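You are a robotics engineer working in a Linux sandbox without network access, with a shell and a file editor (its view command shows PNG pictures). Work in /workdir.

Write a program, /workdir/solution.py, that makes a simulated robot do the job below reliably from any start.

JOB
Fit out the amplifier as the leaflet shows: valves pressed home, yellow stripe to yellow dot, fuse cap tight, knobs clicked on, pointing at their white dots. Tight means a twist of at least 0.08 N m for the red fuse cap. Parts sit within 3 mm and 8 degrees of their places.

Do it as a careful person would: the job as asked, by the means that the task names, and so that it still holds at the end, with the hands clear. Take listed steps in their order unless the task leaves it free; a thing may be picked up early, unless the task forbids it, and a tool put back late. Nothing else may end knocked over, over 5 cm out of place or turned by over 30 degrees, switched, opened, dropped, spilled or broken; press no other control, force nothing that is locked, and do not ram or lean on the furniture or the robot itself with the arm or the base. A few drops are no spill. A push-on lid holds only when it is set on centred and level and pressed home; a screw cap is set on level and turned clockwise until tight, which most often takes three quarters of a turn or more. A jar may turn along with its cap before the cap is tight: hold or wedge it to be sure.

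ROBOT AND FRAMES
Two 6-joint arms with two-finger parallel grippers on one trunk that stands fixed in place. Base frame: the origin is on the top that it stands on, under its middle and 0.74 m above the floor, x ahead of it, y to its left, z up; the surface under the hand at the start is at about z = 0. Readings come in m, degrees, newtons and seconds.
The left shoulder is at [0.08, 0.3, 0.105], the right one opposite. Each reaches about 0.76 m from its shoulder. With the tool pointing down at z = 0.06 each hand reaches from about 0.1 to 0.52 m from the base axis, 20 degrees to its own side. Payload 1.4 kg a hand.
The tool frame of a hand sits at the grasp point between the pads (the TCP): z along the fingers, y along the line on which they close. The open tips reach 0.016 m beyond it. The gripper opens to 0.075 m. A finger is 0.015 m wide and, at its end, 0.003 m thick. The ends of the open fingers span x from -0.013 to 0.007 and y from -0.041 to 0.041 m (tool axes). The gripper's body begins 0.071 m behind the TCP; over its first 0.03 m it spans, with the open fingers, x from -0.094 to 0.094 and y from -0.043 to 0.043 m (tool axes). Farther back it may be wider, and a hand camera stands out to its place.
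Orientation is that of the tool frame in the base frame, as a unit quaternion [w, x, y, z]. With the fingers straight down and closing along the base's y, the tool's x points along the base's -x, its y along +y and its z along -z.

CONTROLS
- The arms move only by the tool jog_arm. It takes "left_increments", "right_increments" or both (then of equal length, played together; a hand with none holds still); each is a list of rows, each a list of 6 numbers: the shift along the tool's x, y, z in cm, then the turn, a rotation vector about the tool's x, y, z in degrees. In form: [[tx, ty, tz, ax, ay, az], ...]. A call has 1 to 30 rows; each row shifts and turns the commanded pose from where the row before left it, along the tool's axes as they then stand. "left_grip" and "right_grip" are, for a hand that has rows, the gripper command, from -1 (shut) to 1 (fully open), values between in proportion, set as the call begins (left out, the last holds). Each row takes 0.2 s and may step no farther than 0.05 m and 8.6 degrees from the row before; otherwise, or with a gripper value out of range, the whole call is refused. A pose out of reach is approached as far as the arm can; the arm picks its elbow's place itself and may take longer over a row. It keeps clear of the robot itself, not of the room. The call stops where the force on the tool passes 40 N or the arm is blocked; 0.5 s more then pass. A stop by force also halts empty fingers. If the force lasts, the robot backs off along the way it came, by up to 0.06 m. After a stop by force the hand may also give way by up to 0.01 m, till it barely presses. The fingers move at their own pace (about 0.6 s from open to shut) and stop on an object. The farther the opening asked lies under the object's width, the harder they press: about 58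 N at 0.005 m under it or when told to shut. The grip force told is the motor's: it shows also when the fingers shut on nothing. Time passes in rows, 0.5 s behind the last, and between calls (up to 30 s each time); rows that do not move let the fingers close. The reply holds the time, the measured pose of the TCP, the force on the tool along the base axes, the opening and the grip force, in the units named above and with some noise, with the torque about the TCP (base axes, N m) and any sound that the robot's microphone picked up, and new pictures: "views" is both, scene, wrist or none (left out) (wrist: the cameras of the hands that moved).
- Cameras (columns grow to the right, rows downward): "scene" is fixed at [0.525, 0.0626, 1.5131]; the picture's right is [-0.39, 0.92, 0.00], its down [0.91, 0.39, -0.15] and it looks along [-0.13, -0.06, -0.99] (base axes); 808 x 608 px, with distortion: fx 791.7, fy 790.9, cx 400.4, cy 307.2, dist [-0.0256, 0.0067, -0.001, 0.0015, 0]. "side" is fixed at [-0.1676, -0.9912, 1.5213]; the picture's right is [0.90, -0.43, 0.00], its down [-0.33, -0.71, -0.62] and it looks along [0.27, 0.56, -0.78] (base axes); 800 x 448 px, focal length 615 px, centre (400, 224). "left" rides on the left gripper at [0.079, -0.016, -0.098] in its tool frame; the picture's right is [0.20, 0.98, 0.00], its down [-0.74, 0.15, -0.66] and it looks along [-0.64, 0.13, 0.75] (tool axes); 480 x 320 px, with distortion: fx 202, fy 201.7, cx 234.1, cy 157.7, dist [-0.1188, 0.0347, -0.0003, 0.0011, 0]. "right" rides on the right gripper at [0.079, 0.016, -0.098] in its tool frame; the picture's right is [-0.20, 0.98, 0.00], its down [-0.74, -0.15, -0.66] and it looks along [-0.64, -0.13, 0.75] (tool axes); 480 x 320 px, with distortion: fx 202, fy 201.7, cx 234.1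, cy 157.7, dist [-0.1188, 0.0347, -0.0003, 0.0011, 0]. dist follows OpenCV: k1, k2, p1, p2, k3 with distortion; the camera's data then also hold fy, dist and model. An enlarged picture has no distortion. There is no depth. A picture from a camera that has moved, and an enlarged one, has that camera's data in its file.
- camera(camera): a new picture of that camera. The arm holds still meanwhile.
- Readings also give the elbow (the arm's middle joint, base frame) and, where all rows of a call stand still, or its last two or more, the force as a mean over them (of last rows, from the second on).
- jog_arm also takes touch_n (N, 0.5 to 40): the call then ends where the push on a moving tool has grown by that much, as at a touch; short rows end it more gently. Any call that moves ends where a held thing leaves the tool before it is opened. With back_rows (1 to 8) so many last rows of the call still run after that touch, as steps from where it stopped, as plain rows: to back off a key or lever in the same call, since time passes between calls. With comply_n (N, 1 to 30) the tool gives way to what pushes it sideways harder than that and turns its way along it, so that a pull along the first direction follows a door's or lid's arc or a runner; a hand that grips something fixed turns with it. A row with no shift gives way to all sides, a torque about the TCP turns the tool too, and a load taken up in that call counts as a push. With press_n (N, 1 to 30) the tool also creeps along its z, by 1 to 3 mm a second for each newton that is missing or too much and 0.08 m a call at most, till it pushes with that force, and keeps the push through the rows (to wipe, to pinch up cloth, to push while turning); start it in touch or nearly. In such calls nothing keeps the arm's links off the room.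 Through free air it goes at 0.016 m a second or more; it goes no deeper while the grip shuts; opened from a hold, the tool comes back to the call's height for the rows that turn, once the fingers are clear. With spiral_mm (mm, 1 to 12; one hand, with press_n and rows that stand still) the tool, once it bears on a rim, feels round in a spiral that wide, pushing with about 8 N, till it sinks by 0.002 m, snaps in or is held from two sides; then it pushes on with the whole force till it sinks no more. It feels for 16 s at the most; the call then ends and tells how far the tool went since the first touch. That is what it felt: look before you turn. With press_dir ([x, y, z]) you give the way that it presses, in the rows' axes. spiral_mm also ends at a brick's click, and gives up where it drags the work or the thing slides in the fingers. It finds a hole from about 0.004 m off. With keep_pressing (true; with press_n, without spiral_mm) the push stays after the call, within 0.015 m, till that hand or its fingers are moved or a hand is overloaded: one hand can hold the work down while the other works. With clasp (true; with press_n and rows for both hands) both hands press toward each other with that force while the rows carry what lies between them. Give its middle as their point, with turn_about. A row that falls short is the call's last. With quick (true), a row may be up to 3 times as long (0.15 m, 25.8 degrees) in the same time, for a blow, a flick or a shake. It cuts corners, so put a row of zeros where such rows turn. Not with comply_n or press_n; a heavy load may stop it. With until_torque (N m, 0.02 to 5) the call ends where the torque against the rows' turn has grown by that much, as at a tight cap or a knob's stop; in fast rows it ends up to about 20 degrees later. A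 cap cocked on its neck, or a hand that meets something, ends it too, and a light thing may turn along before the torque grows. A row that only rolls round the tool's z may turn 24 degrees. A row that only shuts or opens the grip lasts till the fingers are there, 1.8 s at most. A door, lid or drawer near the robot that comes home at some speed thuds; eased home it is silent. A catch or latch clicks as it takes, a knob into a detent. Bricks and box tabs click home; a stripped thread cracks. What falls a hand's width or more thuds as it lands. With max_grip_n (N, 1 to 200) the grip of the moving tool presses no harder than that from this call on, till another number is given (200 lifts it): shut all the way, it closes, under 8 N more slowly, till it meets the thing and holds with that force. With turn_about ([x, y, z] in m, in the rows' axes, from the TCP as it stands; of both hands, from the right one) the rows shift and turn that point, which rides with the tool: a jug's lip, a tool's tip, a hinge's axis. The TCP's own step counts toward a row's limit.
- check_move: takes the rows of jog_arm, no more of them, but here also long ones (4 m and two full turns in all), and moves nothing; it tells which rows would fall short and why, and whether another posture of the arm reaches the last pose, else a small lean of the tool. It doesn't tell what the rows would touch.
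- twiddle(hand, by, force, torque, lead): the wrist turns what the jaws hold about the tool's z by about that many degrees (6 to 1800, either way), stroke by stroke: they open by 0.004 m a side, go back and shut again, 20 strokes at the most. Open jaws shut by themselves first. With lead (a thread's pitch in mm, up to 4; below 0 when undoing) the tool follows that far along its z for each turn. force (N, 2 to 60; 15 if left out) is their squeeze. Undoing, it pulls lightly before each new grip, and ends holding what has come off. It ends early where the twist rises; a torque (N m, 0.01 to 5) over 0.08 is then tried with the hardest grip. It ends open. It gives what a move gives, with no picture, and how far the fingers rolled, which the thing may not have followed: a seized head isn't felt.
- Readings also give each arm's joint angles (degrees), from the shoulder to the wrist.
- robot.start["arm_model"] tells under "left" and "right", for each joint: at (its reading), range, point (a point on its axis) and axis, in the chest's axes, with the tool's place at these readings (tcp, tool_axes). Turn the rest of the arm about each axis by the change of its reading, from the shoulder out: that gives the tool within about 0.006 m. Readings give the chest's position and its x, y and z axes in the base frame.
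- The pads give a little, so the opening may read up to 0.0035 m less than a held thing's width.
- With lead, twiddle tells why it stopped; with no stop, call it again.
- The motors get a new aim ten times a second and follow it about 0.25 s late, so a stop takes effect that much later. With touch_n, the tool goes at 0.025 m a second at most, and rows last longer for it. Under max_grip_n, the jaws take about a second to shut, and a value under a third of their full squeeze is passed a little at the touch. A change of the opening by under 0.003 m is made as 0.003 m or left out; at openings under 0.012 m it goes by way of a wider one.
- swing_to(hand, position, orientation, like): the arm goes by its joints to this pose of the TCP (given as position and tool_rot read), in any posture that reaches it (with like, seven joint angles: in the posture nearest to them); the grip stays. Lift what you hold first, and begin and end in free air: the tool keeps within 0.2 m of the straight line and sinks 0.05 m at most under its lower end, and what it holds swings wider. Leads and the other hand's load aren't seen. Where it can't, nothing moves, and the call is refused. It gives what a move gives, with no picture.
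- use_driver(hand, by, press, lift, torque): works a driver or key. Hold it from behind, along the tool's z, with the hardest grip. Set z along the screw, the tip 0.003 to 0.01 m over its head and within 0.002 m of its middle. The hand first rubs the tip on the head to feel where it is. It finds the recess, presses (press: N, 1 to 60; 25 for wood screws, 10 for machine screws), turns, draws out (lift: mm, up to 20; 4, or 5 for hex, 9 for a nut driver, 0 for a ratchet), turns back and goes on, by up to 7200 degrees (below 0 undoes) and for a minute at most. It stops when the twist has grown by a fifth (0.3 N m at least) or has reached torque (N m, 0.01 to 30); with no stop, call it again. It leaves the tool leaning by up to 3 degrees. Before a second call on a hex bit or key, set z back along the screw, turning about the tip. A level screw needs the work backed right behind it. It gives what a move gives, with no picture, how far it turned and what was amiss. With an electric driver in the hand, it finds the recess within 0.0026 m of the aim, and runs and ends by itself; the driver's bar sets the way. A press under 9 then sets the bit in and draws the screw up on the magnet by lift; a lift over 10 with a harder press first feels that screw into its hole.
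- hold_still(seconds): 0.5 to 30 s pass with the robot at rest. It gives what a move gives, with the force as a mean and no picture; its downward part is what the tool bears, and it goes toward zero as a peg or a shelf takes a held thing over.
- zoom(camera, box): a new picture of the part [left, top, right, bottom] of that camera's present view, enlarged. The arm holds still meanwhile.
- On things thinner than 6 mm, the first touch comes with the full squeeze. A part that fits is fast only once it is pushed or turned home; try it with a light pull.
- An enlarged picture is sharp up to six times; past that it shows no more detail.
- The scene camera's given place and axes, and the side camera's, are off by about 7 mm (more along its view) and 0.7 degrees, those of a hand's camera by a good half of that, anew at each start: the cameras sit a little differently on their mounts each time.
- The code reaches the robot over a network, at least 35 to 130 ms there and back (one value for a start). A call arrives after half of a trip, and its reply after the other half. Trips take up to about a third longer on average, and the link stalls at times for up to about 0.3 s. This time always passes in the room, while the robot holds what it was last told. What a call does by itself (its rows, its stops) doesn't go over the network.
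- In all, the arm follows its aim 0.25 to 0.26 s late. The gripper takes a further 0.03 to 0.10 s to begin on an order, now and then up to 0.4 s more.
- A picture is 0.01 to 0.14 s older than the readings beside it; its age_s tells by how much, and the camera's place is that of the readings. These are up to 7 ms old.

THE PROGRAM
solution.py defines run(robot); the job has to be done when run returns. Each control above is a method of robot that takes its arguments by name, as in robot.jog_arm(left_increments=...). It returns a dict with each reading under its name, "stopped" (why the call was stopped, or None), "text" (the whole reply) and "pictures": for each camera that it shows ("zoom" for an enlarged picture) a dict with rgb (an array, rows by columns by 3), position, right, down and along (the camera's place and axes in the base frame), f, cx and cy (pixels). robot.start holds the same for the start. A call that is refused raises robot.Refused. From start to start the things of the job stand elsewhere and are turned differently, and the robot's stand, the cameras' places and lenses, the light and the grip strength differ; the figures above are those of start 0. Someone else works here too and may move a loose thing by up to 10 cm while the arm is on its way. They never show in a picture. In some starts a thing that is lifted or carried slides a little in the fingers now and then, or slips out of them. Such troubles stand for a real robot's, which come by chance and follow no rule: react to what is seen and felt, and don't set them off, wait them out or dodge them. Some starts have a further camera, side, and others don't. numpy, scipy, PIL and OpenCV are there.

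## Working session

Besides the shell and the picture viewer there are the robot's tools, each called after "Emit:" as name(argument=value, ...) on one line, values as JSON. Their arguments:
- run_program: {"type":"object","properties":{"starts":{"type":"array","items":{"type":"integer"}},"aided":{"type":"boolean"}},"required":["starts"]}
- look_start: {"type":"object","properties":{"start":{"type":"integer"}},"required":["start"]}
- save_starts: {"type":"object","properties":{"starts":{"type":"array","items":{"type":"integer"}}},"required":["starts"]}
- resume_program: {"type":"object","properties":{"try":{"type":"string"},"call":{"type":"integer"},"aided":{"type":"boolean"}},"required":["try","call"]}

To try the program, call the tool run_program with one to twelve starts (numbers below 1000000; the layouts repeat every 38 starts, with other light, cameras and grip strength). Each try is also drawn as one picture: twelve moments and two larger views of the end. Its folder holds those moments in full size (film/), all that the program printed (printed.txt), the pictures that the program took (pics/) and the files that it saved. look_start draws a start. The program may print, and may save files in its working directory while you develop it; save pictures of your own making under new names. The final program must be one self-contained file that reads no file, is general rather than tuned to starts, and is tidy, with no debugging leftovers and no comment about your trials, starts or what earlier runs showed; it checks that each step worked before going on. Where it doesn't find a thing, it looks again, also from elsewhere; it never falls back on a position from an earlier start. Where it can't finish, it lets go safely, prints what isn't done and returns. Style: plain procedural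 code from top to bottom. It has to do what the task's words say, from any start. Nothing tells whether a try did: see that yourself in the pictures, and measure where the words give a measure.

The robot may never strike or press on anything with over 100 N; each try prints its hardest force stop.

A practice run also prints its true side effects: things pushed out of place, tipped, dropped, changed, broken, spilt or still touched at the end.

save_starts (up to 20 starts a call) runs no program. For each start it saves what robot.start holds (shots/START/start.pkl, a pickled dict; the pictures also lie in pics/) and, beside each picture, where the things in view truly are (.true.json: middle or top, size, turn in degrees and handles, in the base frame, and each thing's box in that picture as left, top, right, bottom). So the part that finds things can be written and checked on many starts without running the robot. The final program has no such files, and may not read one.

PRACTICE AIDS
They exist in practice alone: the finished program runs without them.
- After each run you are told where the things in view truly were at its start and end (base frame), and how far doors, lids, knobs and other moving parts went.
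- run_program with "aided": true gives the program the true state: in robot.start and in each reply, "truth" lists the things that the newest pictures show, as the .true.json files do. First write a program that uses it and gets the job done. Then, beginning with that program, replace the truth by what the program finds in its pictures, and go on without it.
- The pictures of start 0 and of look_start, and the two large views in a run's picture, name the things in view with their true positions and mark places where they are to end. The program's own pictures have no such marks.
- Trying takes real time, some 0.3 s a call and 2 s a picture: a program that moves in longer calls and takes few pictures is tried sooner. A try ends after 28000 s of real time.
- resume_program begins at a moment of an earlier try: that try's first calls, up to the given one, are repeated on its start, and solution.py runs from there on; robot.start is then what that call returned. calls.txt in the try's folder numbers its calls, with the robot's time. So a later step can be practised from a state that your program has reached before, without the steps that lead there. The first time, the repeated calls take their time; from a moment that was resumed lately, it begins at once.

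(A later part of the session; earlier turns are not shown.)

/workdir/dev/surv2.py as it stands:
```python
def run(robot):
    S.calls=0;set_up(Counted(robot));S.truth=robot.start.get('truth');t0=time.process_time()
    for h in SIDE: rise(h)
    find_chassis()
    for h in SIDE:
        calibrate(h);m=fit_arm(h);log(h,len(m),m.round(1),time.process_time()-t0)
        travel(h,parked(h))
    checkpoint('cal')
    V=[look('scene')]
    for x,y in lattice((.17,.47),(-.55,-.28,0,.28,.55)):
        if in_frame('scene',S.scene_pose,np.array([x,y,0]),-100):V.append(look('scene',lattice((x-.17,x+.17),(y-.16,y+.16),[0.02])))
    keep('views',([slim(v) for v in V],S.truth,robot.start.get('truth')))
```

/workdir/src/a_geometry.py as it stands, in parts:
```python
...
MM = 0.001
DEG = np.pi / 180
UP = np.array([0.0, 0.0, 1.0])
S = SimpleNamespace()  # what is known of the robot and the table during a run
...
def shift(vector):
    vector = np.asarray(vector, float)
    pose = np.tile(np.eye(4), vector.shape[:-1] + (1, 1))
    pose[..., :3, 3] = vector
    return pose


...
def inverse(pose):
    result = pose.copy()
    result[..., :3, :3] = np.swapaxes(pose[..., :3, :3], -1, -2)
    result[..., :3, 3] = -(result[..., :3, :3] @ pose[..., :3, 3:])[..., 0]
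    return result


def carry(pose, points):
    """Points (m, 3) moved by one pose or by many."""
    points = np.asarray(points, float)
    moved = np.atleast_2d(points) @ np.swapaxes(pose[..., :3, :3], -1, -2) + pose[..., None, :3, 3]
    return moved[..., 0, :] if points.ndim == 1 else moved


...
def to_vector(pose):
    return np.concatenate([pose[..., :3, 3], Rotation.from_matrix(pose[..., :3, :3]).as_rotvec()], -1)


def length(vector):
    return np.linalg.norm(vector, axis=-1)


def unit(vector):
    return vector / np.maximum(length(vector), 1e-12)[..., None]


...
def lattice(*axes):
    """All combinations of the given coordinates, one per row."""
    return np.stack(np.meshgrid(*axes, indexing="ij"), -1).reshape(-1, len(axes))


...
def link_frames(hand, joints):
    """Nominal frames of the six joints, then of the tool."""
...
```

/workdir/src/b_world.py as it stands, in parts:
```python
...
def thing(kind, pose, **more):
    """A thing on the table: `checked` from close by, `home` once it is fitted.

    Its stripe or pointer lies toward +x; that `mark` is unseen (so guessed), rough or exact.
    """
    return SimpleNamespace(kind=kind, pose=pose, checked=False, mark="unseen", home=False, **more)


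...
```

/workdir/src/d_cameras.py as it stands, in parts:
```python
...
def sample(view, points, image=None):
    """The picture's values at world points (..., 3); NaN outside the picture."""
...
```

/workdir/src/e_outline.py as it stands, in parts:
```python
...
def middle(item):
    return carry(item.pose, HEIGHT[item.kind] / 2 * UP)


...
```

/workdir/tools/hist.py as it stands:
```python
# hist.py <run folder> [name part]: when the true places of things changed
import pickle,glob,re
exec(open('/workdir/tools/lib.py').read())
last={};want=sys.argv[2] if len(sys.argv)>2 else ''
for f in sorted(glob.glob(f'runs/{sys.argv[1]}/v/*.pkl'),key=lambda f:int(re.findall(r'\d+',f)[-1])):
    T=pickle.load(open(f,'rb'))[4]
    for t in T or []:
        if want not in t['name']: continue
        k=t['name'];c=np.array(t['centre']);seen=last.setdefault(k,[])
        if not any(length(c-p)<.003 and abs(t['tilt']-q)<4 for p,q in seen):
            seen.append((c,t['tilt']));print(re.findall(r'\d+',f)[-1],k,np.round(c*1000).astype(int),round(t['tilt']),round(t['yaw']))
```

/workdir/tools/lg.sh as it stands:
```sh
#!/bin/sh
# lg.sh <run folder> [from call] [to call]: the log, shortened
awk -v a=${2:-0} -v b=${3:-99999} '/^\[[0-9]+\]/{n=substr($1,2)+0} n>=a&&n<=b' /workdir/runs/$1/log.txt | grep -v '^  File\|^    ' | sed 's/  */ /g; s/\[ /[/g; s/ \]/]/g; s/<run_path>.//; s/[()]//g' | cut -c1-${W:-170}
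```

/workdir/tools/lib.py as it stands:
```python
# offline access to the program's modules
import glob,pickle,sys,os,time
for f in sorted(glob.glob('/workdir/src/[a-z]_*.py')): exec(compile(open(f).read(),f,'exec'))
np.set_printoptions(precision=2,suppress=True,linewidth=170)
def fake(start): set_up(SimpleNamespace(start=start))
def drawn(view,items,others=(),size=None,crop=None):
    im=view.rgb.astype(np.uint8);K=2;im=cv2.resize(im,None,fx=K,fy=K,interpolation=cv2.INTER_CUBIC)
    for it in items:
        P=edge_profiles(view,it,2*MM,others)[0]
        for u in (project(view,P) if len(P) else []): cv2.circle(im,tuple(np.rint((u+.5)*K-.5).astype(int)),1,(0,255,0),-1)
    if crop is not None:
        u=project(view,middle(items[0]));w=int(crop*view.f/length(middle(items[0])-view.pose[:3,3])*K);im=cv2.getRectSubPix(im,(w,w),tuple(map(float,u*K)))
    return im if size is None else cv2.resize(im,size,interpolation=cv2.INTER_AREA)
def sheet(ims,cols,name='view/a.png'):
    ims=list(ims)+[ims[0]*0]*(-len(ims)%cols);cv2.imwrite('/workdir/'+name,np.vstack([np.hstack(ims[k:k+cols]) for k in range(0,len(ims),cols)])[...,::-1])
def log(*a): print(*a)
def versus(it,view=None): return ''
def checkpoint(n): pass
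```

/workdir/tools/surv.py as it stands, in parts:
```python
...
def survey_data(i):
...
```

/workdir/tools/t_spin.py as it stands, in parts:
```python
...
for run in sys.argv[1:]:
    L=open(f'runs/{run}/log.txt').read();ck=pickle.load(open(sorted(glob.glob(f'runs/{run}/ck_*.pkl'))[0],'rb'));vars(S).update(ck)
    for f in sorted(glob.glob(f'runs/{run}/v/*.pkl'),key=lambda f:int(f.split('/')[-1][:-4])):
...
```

```bash
cd /workdir; export OMP_NUM_THREADS=1 OPENBLAS_NUM_THREADS=1; sed -i '/^def model/,$d' tools/selfcol.py; cat >> tools/selfcol.py <<'E'
# free set: whole paths
FF=[]
for s,j,r in D:
    if s[0]<-60*DEG: continue
    a,b=link_frames(hand,s)[6],link_frames(hand,j)[6];v=to_vector(inverse(a)@b)
    if 'every row' in r: FF+=[j]
F=np.array(FF)
pts=lattice(np.arange(-100,101,10),np.arange(-50,51,25),np.arange(-200,21,10))
def feats(J):
    fr=link_frames(hand,J);P=carry(fr[6],pts*MM);o=[];names=[]
    for nm,f,cs in (('u',fr[1],lattice(np.arange(-30,41,10),[0],np.arange(-40,200,20))),('p',fr[0],lattice(np.arange(-30,41,10),[0],np.arange(-110,20,20)))):
        C=carry(f,cs*MM)
        for k in range(len(cs)): o.append(length(P-C[:,k:k+1]).astype(np.float32)/MM);names.append((nm,cs[k]))
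    return np.stack(o,1),names
fb,names=feats(B);ff,_=feats(F);m=np.sort(ff,0)[1]
left=np.ones(len(B),bool)
for _ in range(8):
    hit=(fb<m+1.5)[left].sum(0)*(m<130)-m/1000;i,k=np.unravel_index(hit.argmax(),hit.shape);print(round(hit.max()),names[i],pts[k],round(m[i,k]));left&=~(fb[:,i,k]<m[i,k]+1.5)
    if not left.any(): break
E
time python3 tools/selfcol.py | tail -8
```

```text
10 ('p', array([40,  0, 10])) [  70  -25 -120] 62
6 ('p', array([ 40,   0, -50])) [-20   0  10] 83
5 ('p', array([40,  0, 10])) [  20  -50 -120] 43
4 ('p', array([ 40,   0, -50])) [ 60  25 -50] 52
3 ('u', array([40,  0,  0])) [ -60  -50 -140] 28
2 ('u', array([ 40,   0, -40])) [ -80   50 -110] 27
2 ('u', array([ 20,   0, -40])) [ 100  -50 -150] 29
2 ('p', array([ 40,   0, -10])) [ -10   50 -110] 36
real	0m8.125s
user	0m5.802s
sys	0m2.177s
```

```bash
cd /workdir; export OMP_NUM_THREADS=1 OPENBLAS_NUM_THREADS=1; cat tools/t_plan.py tools/par.sh tools/lay.py; ls tools dev; python3 tools/hist.py 033_start44 tall | tail -8;  W=170 tools/lg.sh 033_start44 506 525
```

```text
exec(open('/workdir/tools/lib.py').read());exec(open('/workdir/tools/surv.py').read())
for i in map(int,sys.argv[1:]):
    T,z=survey_data(i);S.things=pickle.load(open(f'data/things{i}.pkl','rb'));S.chassis=S.things[0];S.shunned=[];t0=time.time();s=''
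    S.things=[it for it in S.things if it.kind not in NAME or it.kind in HOLES or min(length(centre(it)-t['centre']) for t in T)<.02]
    for it in S.things:it.home=False;it.spun=getattr(it,'spun',False) or lean(it.pose)<.1
    for kind,seat in seats():
        seat=S.chassis.pose@seat;s+=' '+kind[:2]
        C=sorted([it for it in S.things if it.kind==kind and not it.home],key=lambda it:lean(it.pose))
        if not C:s+='?';continue
        it=C[0]
        for leg in range(5):
            r=plan(it,seat)
            if r is None:s+='!!(at%s)'%(np.round(it.pose[:2,3],2));it.pose=seat;it.home=True;break
            S.arm[r.hand].hold=inverse(r.grip);p,done=choose_place(r,True)
            s+='%s%.0f/%d'%(r.hand[0].upper(),r.cost,np.arccos(-r.grip[2,2])/DEG+.5)+('t' if r.opening-r.width<.01 else '')+('_' if lean(p)>1 else '');it.pose=p
            if done:it.home=True;break
            if not it.spun and lean(p)<.1:it.spun=True;it.pose=p@turn(2,S.random.uniform(0,7))
    print(i,'%.0fs'%(time.time()-t0),s.replace('np.int64',''))
#!/bin/sh
# par.sh script first last: run a test on two cores and make a sheet of what it drew
export OMP_NUM_THREADS=1 OPENBLAS_NUM_THREADS=1; cd /workdir; rm -f /tmp/ims?.pkl
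python3 tools/$1.py $(seq $2 2 $3) > /tmp/a.txt 2>&1 &
python3 tools/$1.py $(seq $(($2+1)) 2 $3) > /tmp/b.txt 2>&1; wait; cat /tmp/a.txt /tmp/b.txt | sort -s -n -k1,1
python3 -c "
exec(open('tools/lib.py').read());I=sum([pickle.load(open(f,'rb')) for f in glob.glob('/tmp/ims?.pkl')],[])
if I:sheet(I[:48],2000//I[0].shape[1])"
import json,glob,pickle,sys
import numpy as np, cv2
def things(i):
    th={}
    for f in glob.glob(f'/workdir/shots/{i}/pics/*.true.json'):
        for t in json.load(open(f))['things']:
            th[(t['name'],tuple(t['centre']))]=t
    return list(th.values())
if __name__=='__main__':
  tiles=[]
  for i in range(38):
    S=330
    im=np.full((300,480,3),255,np.uint8)
    P=lambda x,y:(int(240-y*S),int(260-x*S))
    for sy in(.3,-.3):
        cv2.circle(im,P(.06,sy),10,(0,0,0),-1);cv2.circle(im,P(.06,sy),int(.5*S),(200,200,200),1)
    cv2.circle(im,P(0,0),8,(0,0,0),1)
    n=0
    for t in things(i):
        c=t['centre'];a=np.radians(t['yaw']);s=t['size'];nm=t['name']
        u=np.array([np.cos(a),np.sin(a)]);v=np.array([-u[1],u[0]])
        if 'chassis' in nm or 'block' in nm:
            pts=[np.array(c[:2])+u*s[0]/2*p+v*s[1]/2*q for p,q in((1,1),(1,-1),(-1,-1),(-1,1))]
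            cv2.polylines(im,[np.array([P(*p) for p in pts])],True,(0,120,0) if 'chas' in nm else (0,120,200),1)
            if 'chas' in nm:
                cv2.line(im,P(*pts[0]),P(*pts[3]),(0,0,0),5)
        else:
            n+=1
            col={'tall':(0,0,0),'fat ':(0,100,180),'shor':(0,0,255),'scre':(150,150,150),'crea':(0,200,200),'red ':(255,0,255),'cart':(255,0,0)}.get(nm[:4],(0,255,0))
            if t['tilt']>30:
                cv2.line(im,P(*(np.array(c[:2])+v*s[2]/2)),P(*(np.array(c[:2])-v*s[2]/2)),col,4)
            else: cv2.circle(im,P(*c[:2]),max(2,int(s[0]/2*S)),col,-1)
    cv2.putText(im,f'{i} n={n}',(5,20),0,.6,(0,0,0),2);cv2.rectangle(im,(0,0),(479,299),(0,0,0),1)
    tiles.append(im)
  tiles+=[tiles[0]*0]*2
  for k in(0,20):
    cv2.imwrite(f'view/lay{k}.png',np.vstack([np.hstack(tiles[k+r*4:k+r*4+4]) for r in range(5)]))
dev:
_res.py
cal.py
cap1.py
close.py
full.py
harness.py
ins1.py
ins2.py
ins3.py
ins4.py
ins5.py
prims.py
surv2.py
track.py
x1.py
x2.py
x3.py

tools:
ba1.py
brief.sh
build.sh
cal1.py
cal2.py
cal3.py
crops.py
dims.py
dry.py
hist.py
k0.py
lay.py
leaf.py
leaf2.py
lg.sh
lib.py
mock.py
ov.py
par.sh
res.sh
selfcol.py
summ.py
surv.py
t_cal_paths.py
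t_calpts.py
t_cand.py
t_chassis.py
t_clut.py
t_crop.py
t_dims.py
t_dome.py
t_find.py
t_guess.py
t_park.py
t_plan.py
t_score.py
t_spin.py
t_src.py
t_why.py
v1.py
v2.py
v3.py
449 tall valve [175  -2  37] 91 1
462 tall valve [176  -6  16] 92 -29
478 tall valve [175  -7  33] 91 3
481 tall valve [ 382 -322   76] 5 -118
491 tall valve [ 381 -328   57] 0 -118
506 tall valve [ 381 -327   74] 1 -118
508 tall valve [ 392 -113  123] 1 -92
525 tall valve [ 392 -110  105] 0 -92
[506] hold 0.73 0.73 apart 0.2 moved [1.2 -0.8 0.2] [0.6 -0.4 0.1] w 27.5 | err [0.4 1.4 0.] lean 1/1 spin 2
[506] spin exact 0.0, -0.21, 0
[506] put tall [394.7 -98.6 66.] lean 0 tilt 10
[508] hold 0.74 0.75 apart 0.8 moved [0.9 -0.8 0.2] [0.7 -0.6 0.1] w 27.5 | err [-0.7 1.8 1.4] lean 0/1 spin 2
[508] spin exact 0.56, 0.19, -62
[512] felt [0.9 -0.2 0.3] [-0.4, -0.7, 4.0]
[512] change [-0.1 -0.2 -0.8] -0.92
[516] tap 13 [0. 0.] [-0.3 0. 8.2] [0.2, 0.3, 2.9]
[517] sink 5 9 [-0.5 -0.4 4.4] [-0.3, -0.7, 7.9] 
[518] sink 4 20 [-1.2 -1.9 0.8] [0.1, 0.2, 19.3] 
[519] relaxed [-0.2 1.3 3.7] [-0.1 -0.2 -0.2]
[520] sink 4 25 [-3.1 -3.1 -5.] [-1.8, -0.3, 20.9] snap
[521] relaxed [0.1 0.5 -0.4] [-0. -0.3 0.1]
[525] seated 0.60 [-0.2 0.1 2. -0. -0. -0.] 0.83, -0.03, -10 | err [-0.8 -0.1 2.] lean 0/0 spin 2
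[525] === leg fat left cost 6.7 at [63.3 9.3 2.3] lean 98 unseen tilt 148 h 60 open 58 t 786
```

```bash
cd /workdir; export OMP_NUM_THREADS=1 OPENBLAS_NUM_THREADS=1; python3 - <<'E'
import pickle,glob,re
exec(open('/workdir/tools/lib.py').read())
last=None
for f in sorted(glob.glob('runs/033_start44/v/*.pkl'),key=lambda f:int(re.findall(r'\d+',f)[-1])):
    T=pickle.load(open(f,'rb'))[4]
    s=sorted((round(t['centre'][1],2),t['yaw'],t['tilt']) for t in T or [] if 'tall' in t['name'] and t['centre'][2]>.1 and t['centre'][2]<.107)
    if s and s!=last: print(re.findall(r'\d+',f)[-1],s); last=s
E
W=170 tools/lg.sh 033_start44 412 433; cat tools/surv.py
```

```text
232 [(0.06, -89.0, 1)]
301 [(0.01, -91.0, 1), (0.06, -89.0, 1)]
433 [(-0.05, -95.0, 2), (0.01, -91.0, 1), (0.06, -89.0, 1)]
525 [(-0.11, -92.0, 0), (-0.05, -95.0, 2), (0.01, -91.0, 1), (0.06, -89.0, 1)]
721 [(-0.11, -92.0, 0), (-0.05, -95.0, 3), (0.01, -91.0, 1), (0.06, -89.0, 1)]
[413] hold 0.67 0.71 apart 3.7 moved [-1.5 0.1 0.5] [0.1 -1.3 -0.1] w 27.2 | err [-2. -0.5 0.9] lean 2/1 spin 2
[413] spin exact 1.0, 0.4, -2
[413] put tall [394.2 -40.6 66.] lean 0 tilt 19
[415] hold 0.64 0.66 apart 3.0 moved [-1.9 1.1 0.5] [-1.5 -2.2 0.5] w 27.2 | err [-3.2 -0.2 -0.1] lean 2/2 spin -0
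[415] spin exact 1.0, 0.32, 5
[419] felt [-0.5 0.4 -0.9] [-0.3, 0.2, 3.9]
[419] change [-0.1 0.2 0.4] -0.73
[423] tap 13 [0. 0.] [-0.9 -0.9 12.7] [1.4, -1.5, 4.8]
[424] tap 13 [0.5 0.5] [1.5 0.2 9.7] [-0.7, 0.2, 3.8]
[425] sink 5 9 [-0.1 0.5 3.8] [0.0, -0.1, 8.1] 
[426] sink 4 20 [-1.4 1.5 0.4] [-0.5, -0.4, 19.0] 
[427] relaxed [-0.5 -0.5 3.4] [0.4 -0.2 0.1]
[428] sink 3 25 [-3.5 2.2 -4.9] [-0.7, 0.9, 21.7] snap
[429] relaxed [-1.4 -0.6 0.4] [-0. -0.3 0.]
[433] seated 0.66 [-1.4 -0.8 1.5 0. -0. -1.2] 1.0, 0.34, -1 | err [-1.6 1.8 1.5] lean 0/2 spin 4
[433] === leg tall left cost 8.0 at [46.9 26.1 1.4] lean 94 exact tilt 90 h 11 open 46 t 633
# load a survey made after calibration (dev/surv2.py); the truth is moved into the program's frame
def survey_data(i):
    d=glob.glob(f'/workdir/runs/024_start{i}/views.pkl')[-1][:-9]
    vars(S).update(pickle.load(open(d+'ck_cal.pkl','rb')));V,t1,t0=pickle.load(open(d+'views.pkl','rb'))
    T=[];S.ghosts=[];S.shunned=[];S.clicked=False
    for t in t0+t1:
        if not any(t['name']==u['name'] and length(np.subtract(t['centre'],u['centre']))<.01 for u in T):T.append(dict(t))
    c=[t for t in T if 'chassis' in t['name']][0];F=S.chassis.pose@inverse(shift([*c['centre'][:2],0])@turn(2,c['yaw']*DEG))
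    for t in T:t['centre']=carry(F,np.array(t['centre']));t['yaw']+=heading(F)/DEG
    for v in V:v.rgb=v.rgb.astype(np.float32);v.robot=robot_balls(v)
    return T,V
NAME={'tall':'tall v','fat':'fat v','short':'short v','can':'screen','knob':'knob','cap':'fuse cap','large block':'large','small block':'small','fuse':'cartr'}
def centre(it): return carry(it.pose,[0,0,(HEIGHT[it.kind]-.013*(it.kind in VALVES))/2])
```

```bash
cd /workdir; export OMP_NUM_THREADS=1 OPENBLAS_NUM_THREADS=1; python3 - <<'E'
exec(open('/workdir/tools/lib.py').read());exec(open('/workdir/tools/surv.py').read())
ims=[]
for i in range(38,50):
    T,V=survey_data(i);v=V[0]
    P=lattice(np.arange(.0,.72,.0016),np.arange(-.62,.62,.0016),[.015]);n=len(np.arange(.0,.72,.0016))
    im=np.nan_to_num(sample(v,P)).reshape(n,-1,3)[::-1,::-1].astype(np.uint8).copy();cv2.putText(im,str(i),(5,25),0,.8,(255,255,0),2);ims.append(im)
sheet([ims[k] for k in (2,5,10,9)],2)
E
```

```text
(no output)
```

View /workdir/view/a.png

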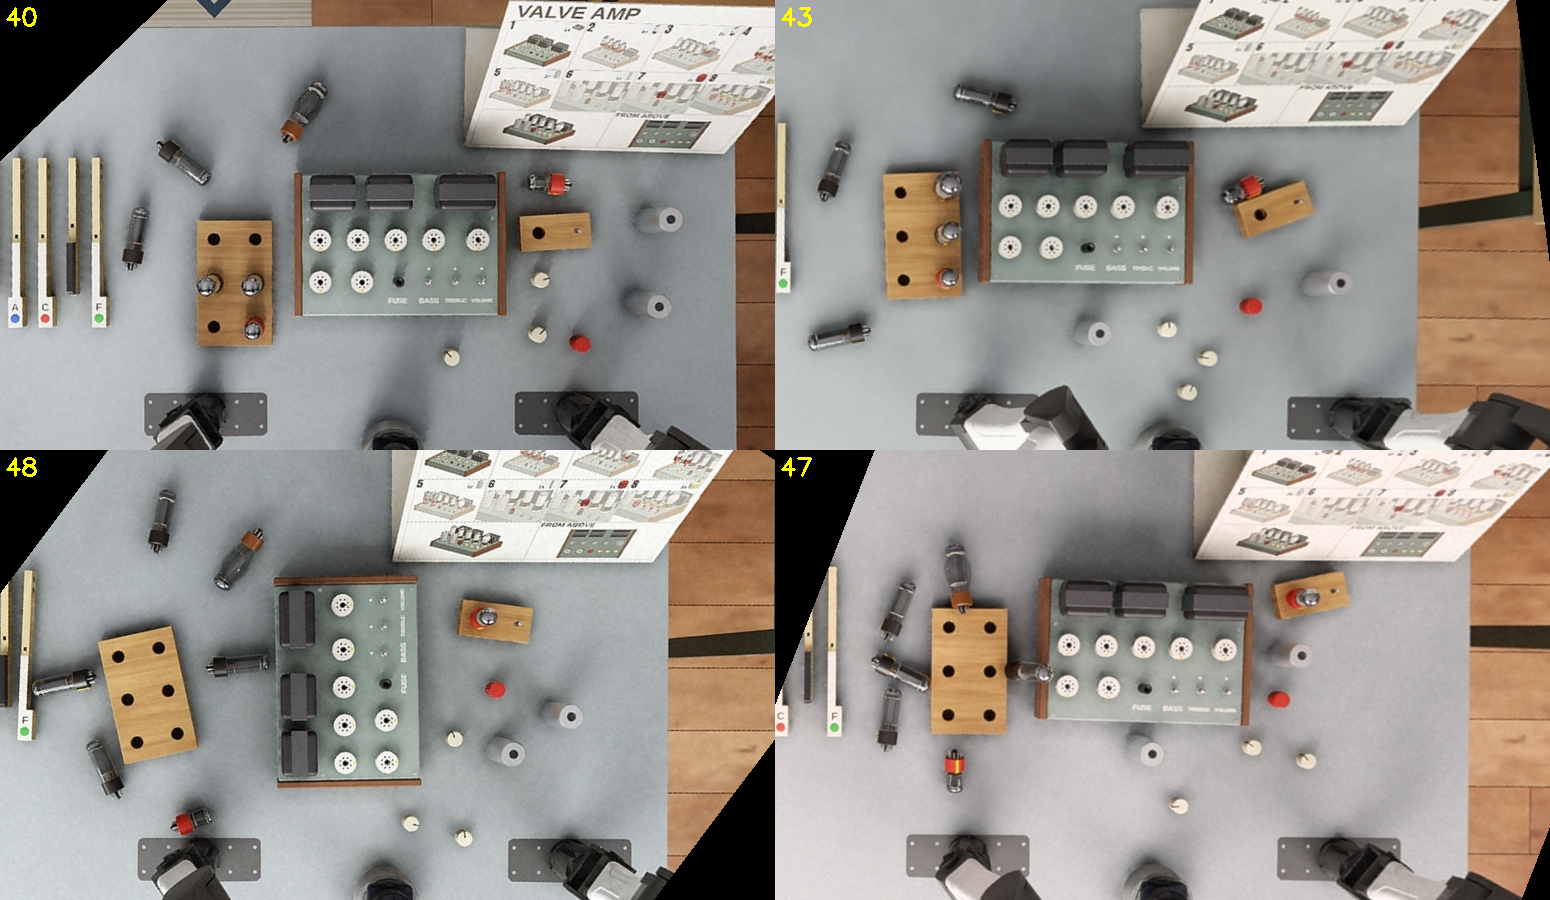

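```bash
cd /workdir; export OMP_NUM_THREADS=1 OPENBLAS_NUM_THREADS=1; cat > tools/t_reach.py <<'E'
import re
exec(open('/workdir/tools/lib.py').read())
for run in sys.argv[1:]:
    vars(S).update(pickle.load(open(sorted(glob.glob(f'runs/{run}/ck_*.pkl'),key=lambda f:int(re.findall(r'\d+',f)[-1]))[1],'rb')))
    for l in open(f'runs/{run}/log.txt'):
        m=re.match(r'\[(\d+)\] reach (\w+) \w+ (\S+) \[(.*?)\] \| err \[(.*?)\] lean (\d+)',l)
        if not m or int(m[6])<10: continue
        v,kind,pose,others,_=pickle.load(open(f'runs/{run}/v/{m[1]}.pkl','rb'));v.rgb=v.rgb.astype(np.float32)
        d=np.array(m[4].split(),float)*MM;e=np.array(m[5].split(),float)*MM
        S.things=[thing(*o) for o in others];o=''
        ray=unit(carry(pose,.04*UP)-v.pose[:3,3])
        for f,sp,h in ((settle,1.5,0),(settle,1.5,1.2),(refit,1.0,1.2),(refit,.6,1)):
            it=thing(kind,shift(-d)@pose);m0=middle(thing(kind,pose));s=f(it,[v],sp*MM,h*MM);o+=' | %.2f %s'%(s,np.round((middle(it)-m0+e)*1000,1))
        print(m[1],kind,'el %.0f'%(np.arcsin(-ray[2])/DEG),'prior',np.round((e-d)*1000,1),re.sub(' +',' ',o))
E
python3 tools/t_reach.py 033_start41 033_start44 032_start43 032_start38
```

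```text
183 tall el 27 prior [ 2.7 -2.6  0.8]  | 0.73 [ 2.8 -1.6 0.8] | 0.75 [ 1.2 -2.3 1.9] | 0.74 [ 2. -2. 1.4] | 0.73 [ 2.1 -2. 1.1]
295 tall el 16 prior [ 1.9 -1.  -1.2]  | 0.61 [ 6.7 0.7 -1.2] | 0.68 [ 1. -3. 0.4] | 0.67 [ 2.2 -2.2 -0. ] | 0.67 [ 2.6 -1.8 -0.2]
365 tall el 73 prior [ 1.6 -1.6 -1.5]  | 0.68 [ 2.5 -0.5 -1.5] | 0.72 [ 2.5 -0.7 -2.1] | 0.71 [ 2.5 -0.8 -2.3] | 0.70 [ 2.5 -1. -2.5]
387 tall el 19 prior [ 0.7 -0.6 -1.7]  | 0.53 [-3.3 4.1 -1.7] | 0.58 [ 2.2 0.2 -2.5] | 0.58 [ 1.1 0.4 -3. ] | 0.57 [ 0.9 0.2 -3. ]
421 tall el 71 prior [ 2.3 -1.  -2.4]  | 0.73 [ 4.4 -1. -2.4] | 0.74 [ 4.2 -0.9 -1.8] | 0.73 [ 4.4 -1. -2.3] | 0.72 [ 3.8 -0.8 -1.9]
448 tall el 17 prior [ 3.  -1.3 -0.2]  | 0.56 [ 9.2 -2.6 -0.2] | 0.66 [ 2. -3. 0.9] | 0.66 [ 2.6 -2.9 0.8] | 0.66 [ 3.2 -2.7 0.8]
496 tall el 24 prior [ 3.  -2.7  0.8]  | 0.73 [ 2.4 -1.9 0.8] | 0.74 [ 0.9 -2. 1.1] | 0.74 [ 1.9 -2. 1.1] | 0.73 [ 1.8 -2. 0.8]
559 fat el 53 prior [ 1.5 -4.4  1. ]  | 0.67 [ 2.7 -2.7 1. ] | 0.68 [ 3.2 -2.2 0.3] | 0.67 [ 2.6 -2.7 1. ] | 0.66 [ 2.2 -3. 1.5]
829 short el 66 prior [-1.1  0.2 -0.8]  | 0.68 [-0.7 -0.9 -0.8] | 0.73 [-0.9 -0.3 0.3] | 0.73 [-0.9 -0.2 0.3] | 0.72 [-1. -0.2 0.4]
856 short el 25 prior [-2.2  0.2  0.6]  | 0.71 [-3.6 2.3 0.6] | 0.72 [-2.9 0.9 -0. ] | 0.72 [-2.9 0.9 0. ] | 0.72 [-2.7 0.7 -0. ]
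235 tall el 81 prior [-1.3 -0.8  0.6]  | 0.67 [-2.1 1.2 0.6] | 0.69 [-2.1 1.1 0.7] | 0.68 [-2.1 0.4 -0.9] | 0.68 [-2.1 0.5 -0.7]
304 tall el 86 prior [-1.7  1.  -0.4]  | 0.68 [-2.2 0. -0.4] | 0.71 [-2.2 -0.1 -0.6] | 0.70 [-2.1 0. -0.4] | 0.68 [-2.1 0.1 -0.3]
437 tall el 58 prior [-0.7 -0.2 -0.2]  | 0.69 [-1.1 0.7 -0.2] | 0.70 [-0.9 0.8 0.5] | 0.70 [-0.9 0.7 0.4] | 0.69 [-0.9 0.7 -0.2]
465 tall el 23 prior [-1.5  0.2 -1.5]  | 0.65 [-2. 3.3 -1.5] | 0.68 [-0.7 0.1 -0.3] | 0.68 [-0.9 0.3 -0.6] | 0.68 [-0.9 0.4 -0.7]
530 fat el 17 prior [-1.5 -1.4  0.9]  | 0.55 [-1.6 -0.5 0.9] | 0.57 [-2.2 0.1 1. ] | 0.57 [-2.1 -0. 1. ] | 0.57 [-1.9 -0.2 0.9]
574 fat el 17 prior [-1.4 -0.9 -0.8]  | 0.43 [-2.4 6.2 -0.8] | 0.45 [ 1.5 -3.5 0.4] | 0.45 [ 1. -2.6 0.1] | 0.45 [ 0.4 -1.2 0.2]
658 short el 80 prior [-1.2 -0.6  0.5]  | 0.71 [-1.4 1. 0.5] | 0.72 [-1.4 0.9 1. ] | 0.73 [-1.2 1.2 1.5] | 0.73 [-1.2 1.2 1.3]
727 short el 18 prior [ 0.5  0.1 -1.9]  | 0.74 [-0.3 0.5 -1.9] | 0.77 [-1.2 -2.7 -0.8] | 0.76 [-0.7 -0.8 -1.4] | 0.75 [-0.4 -0.1 -1.6]
```

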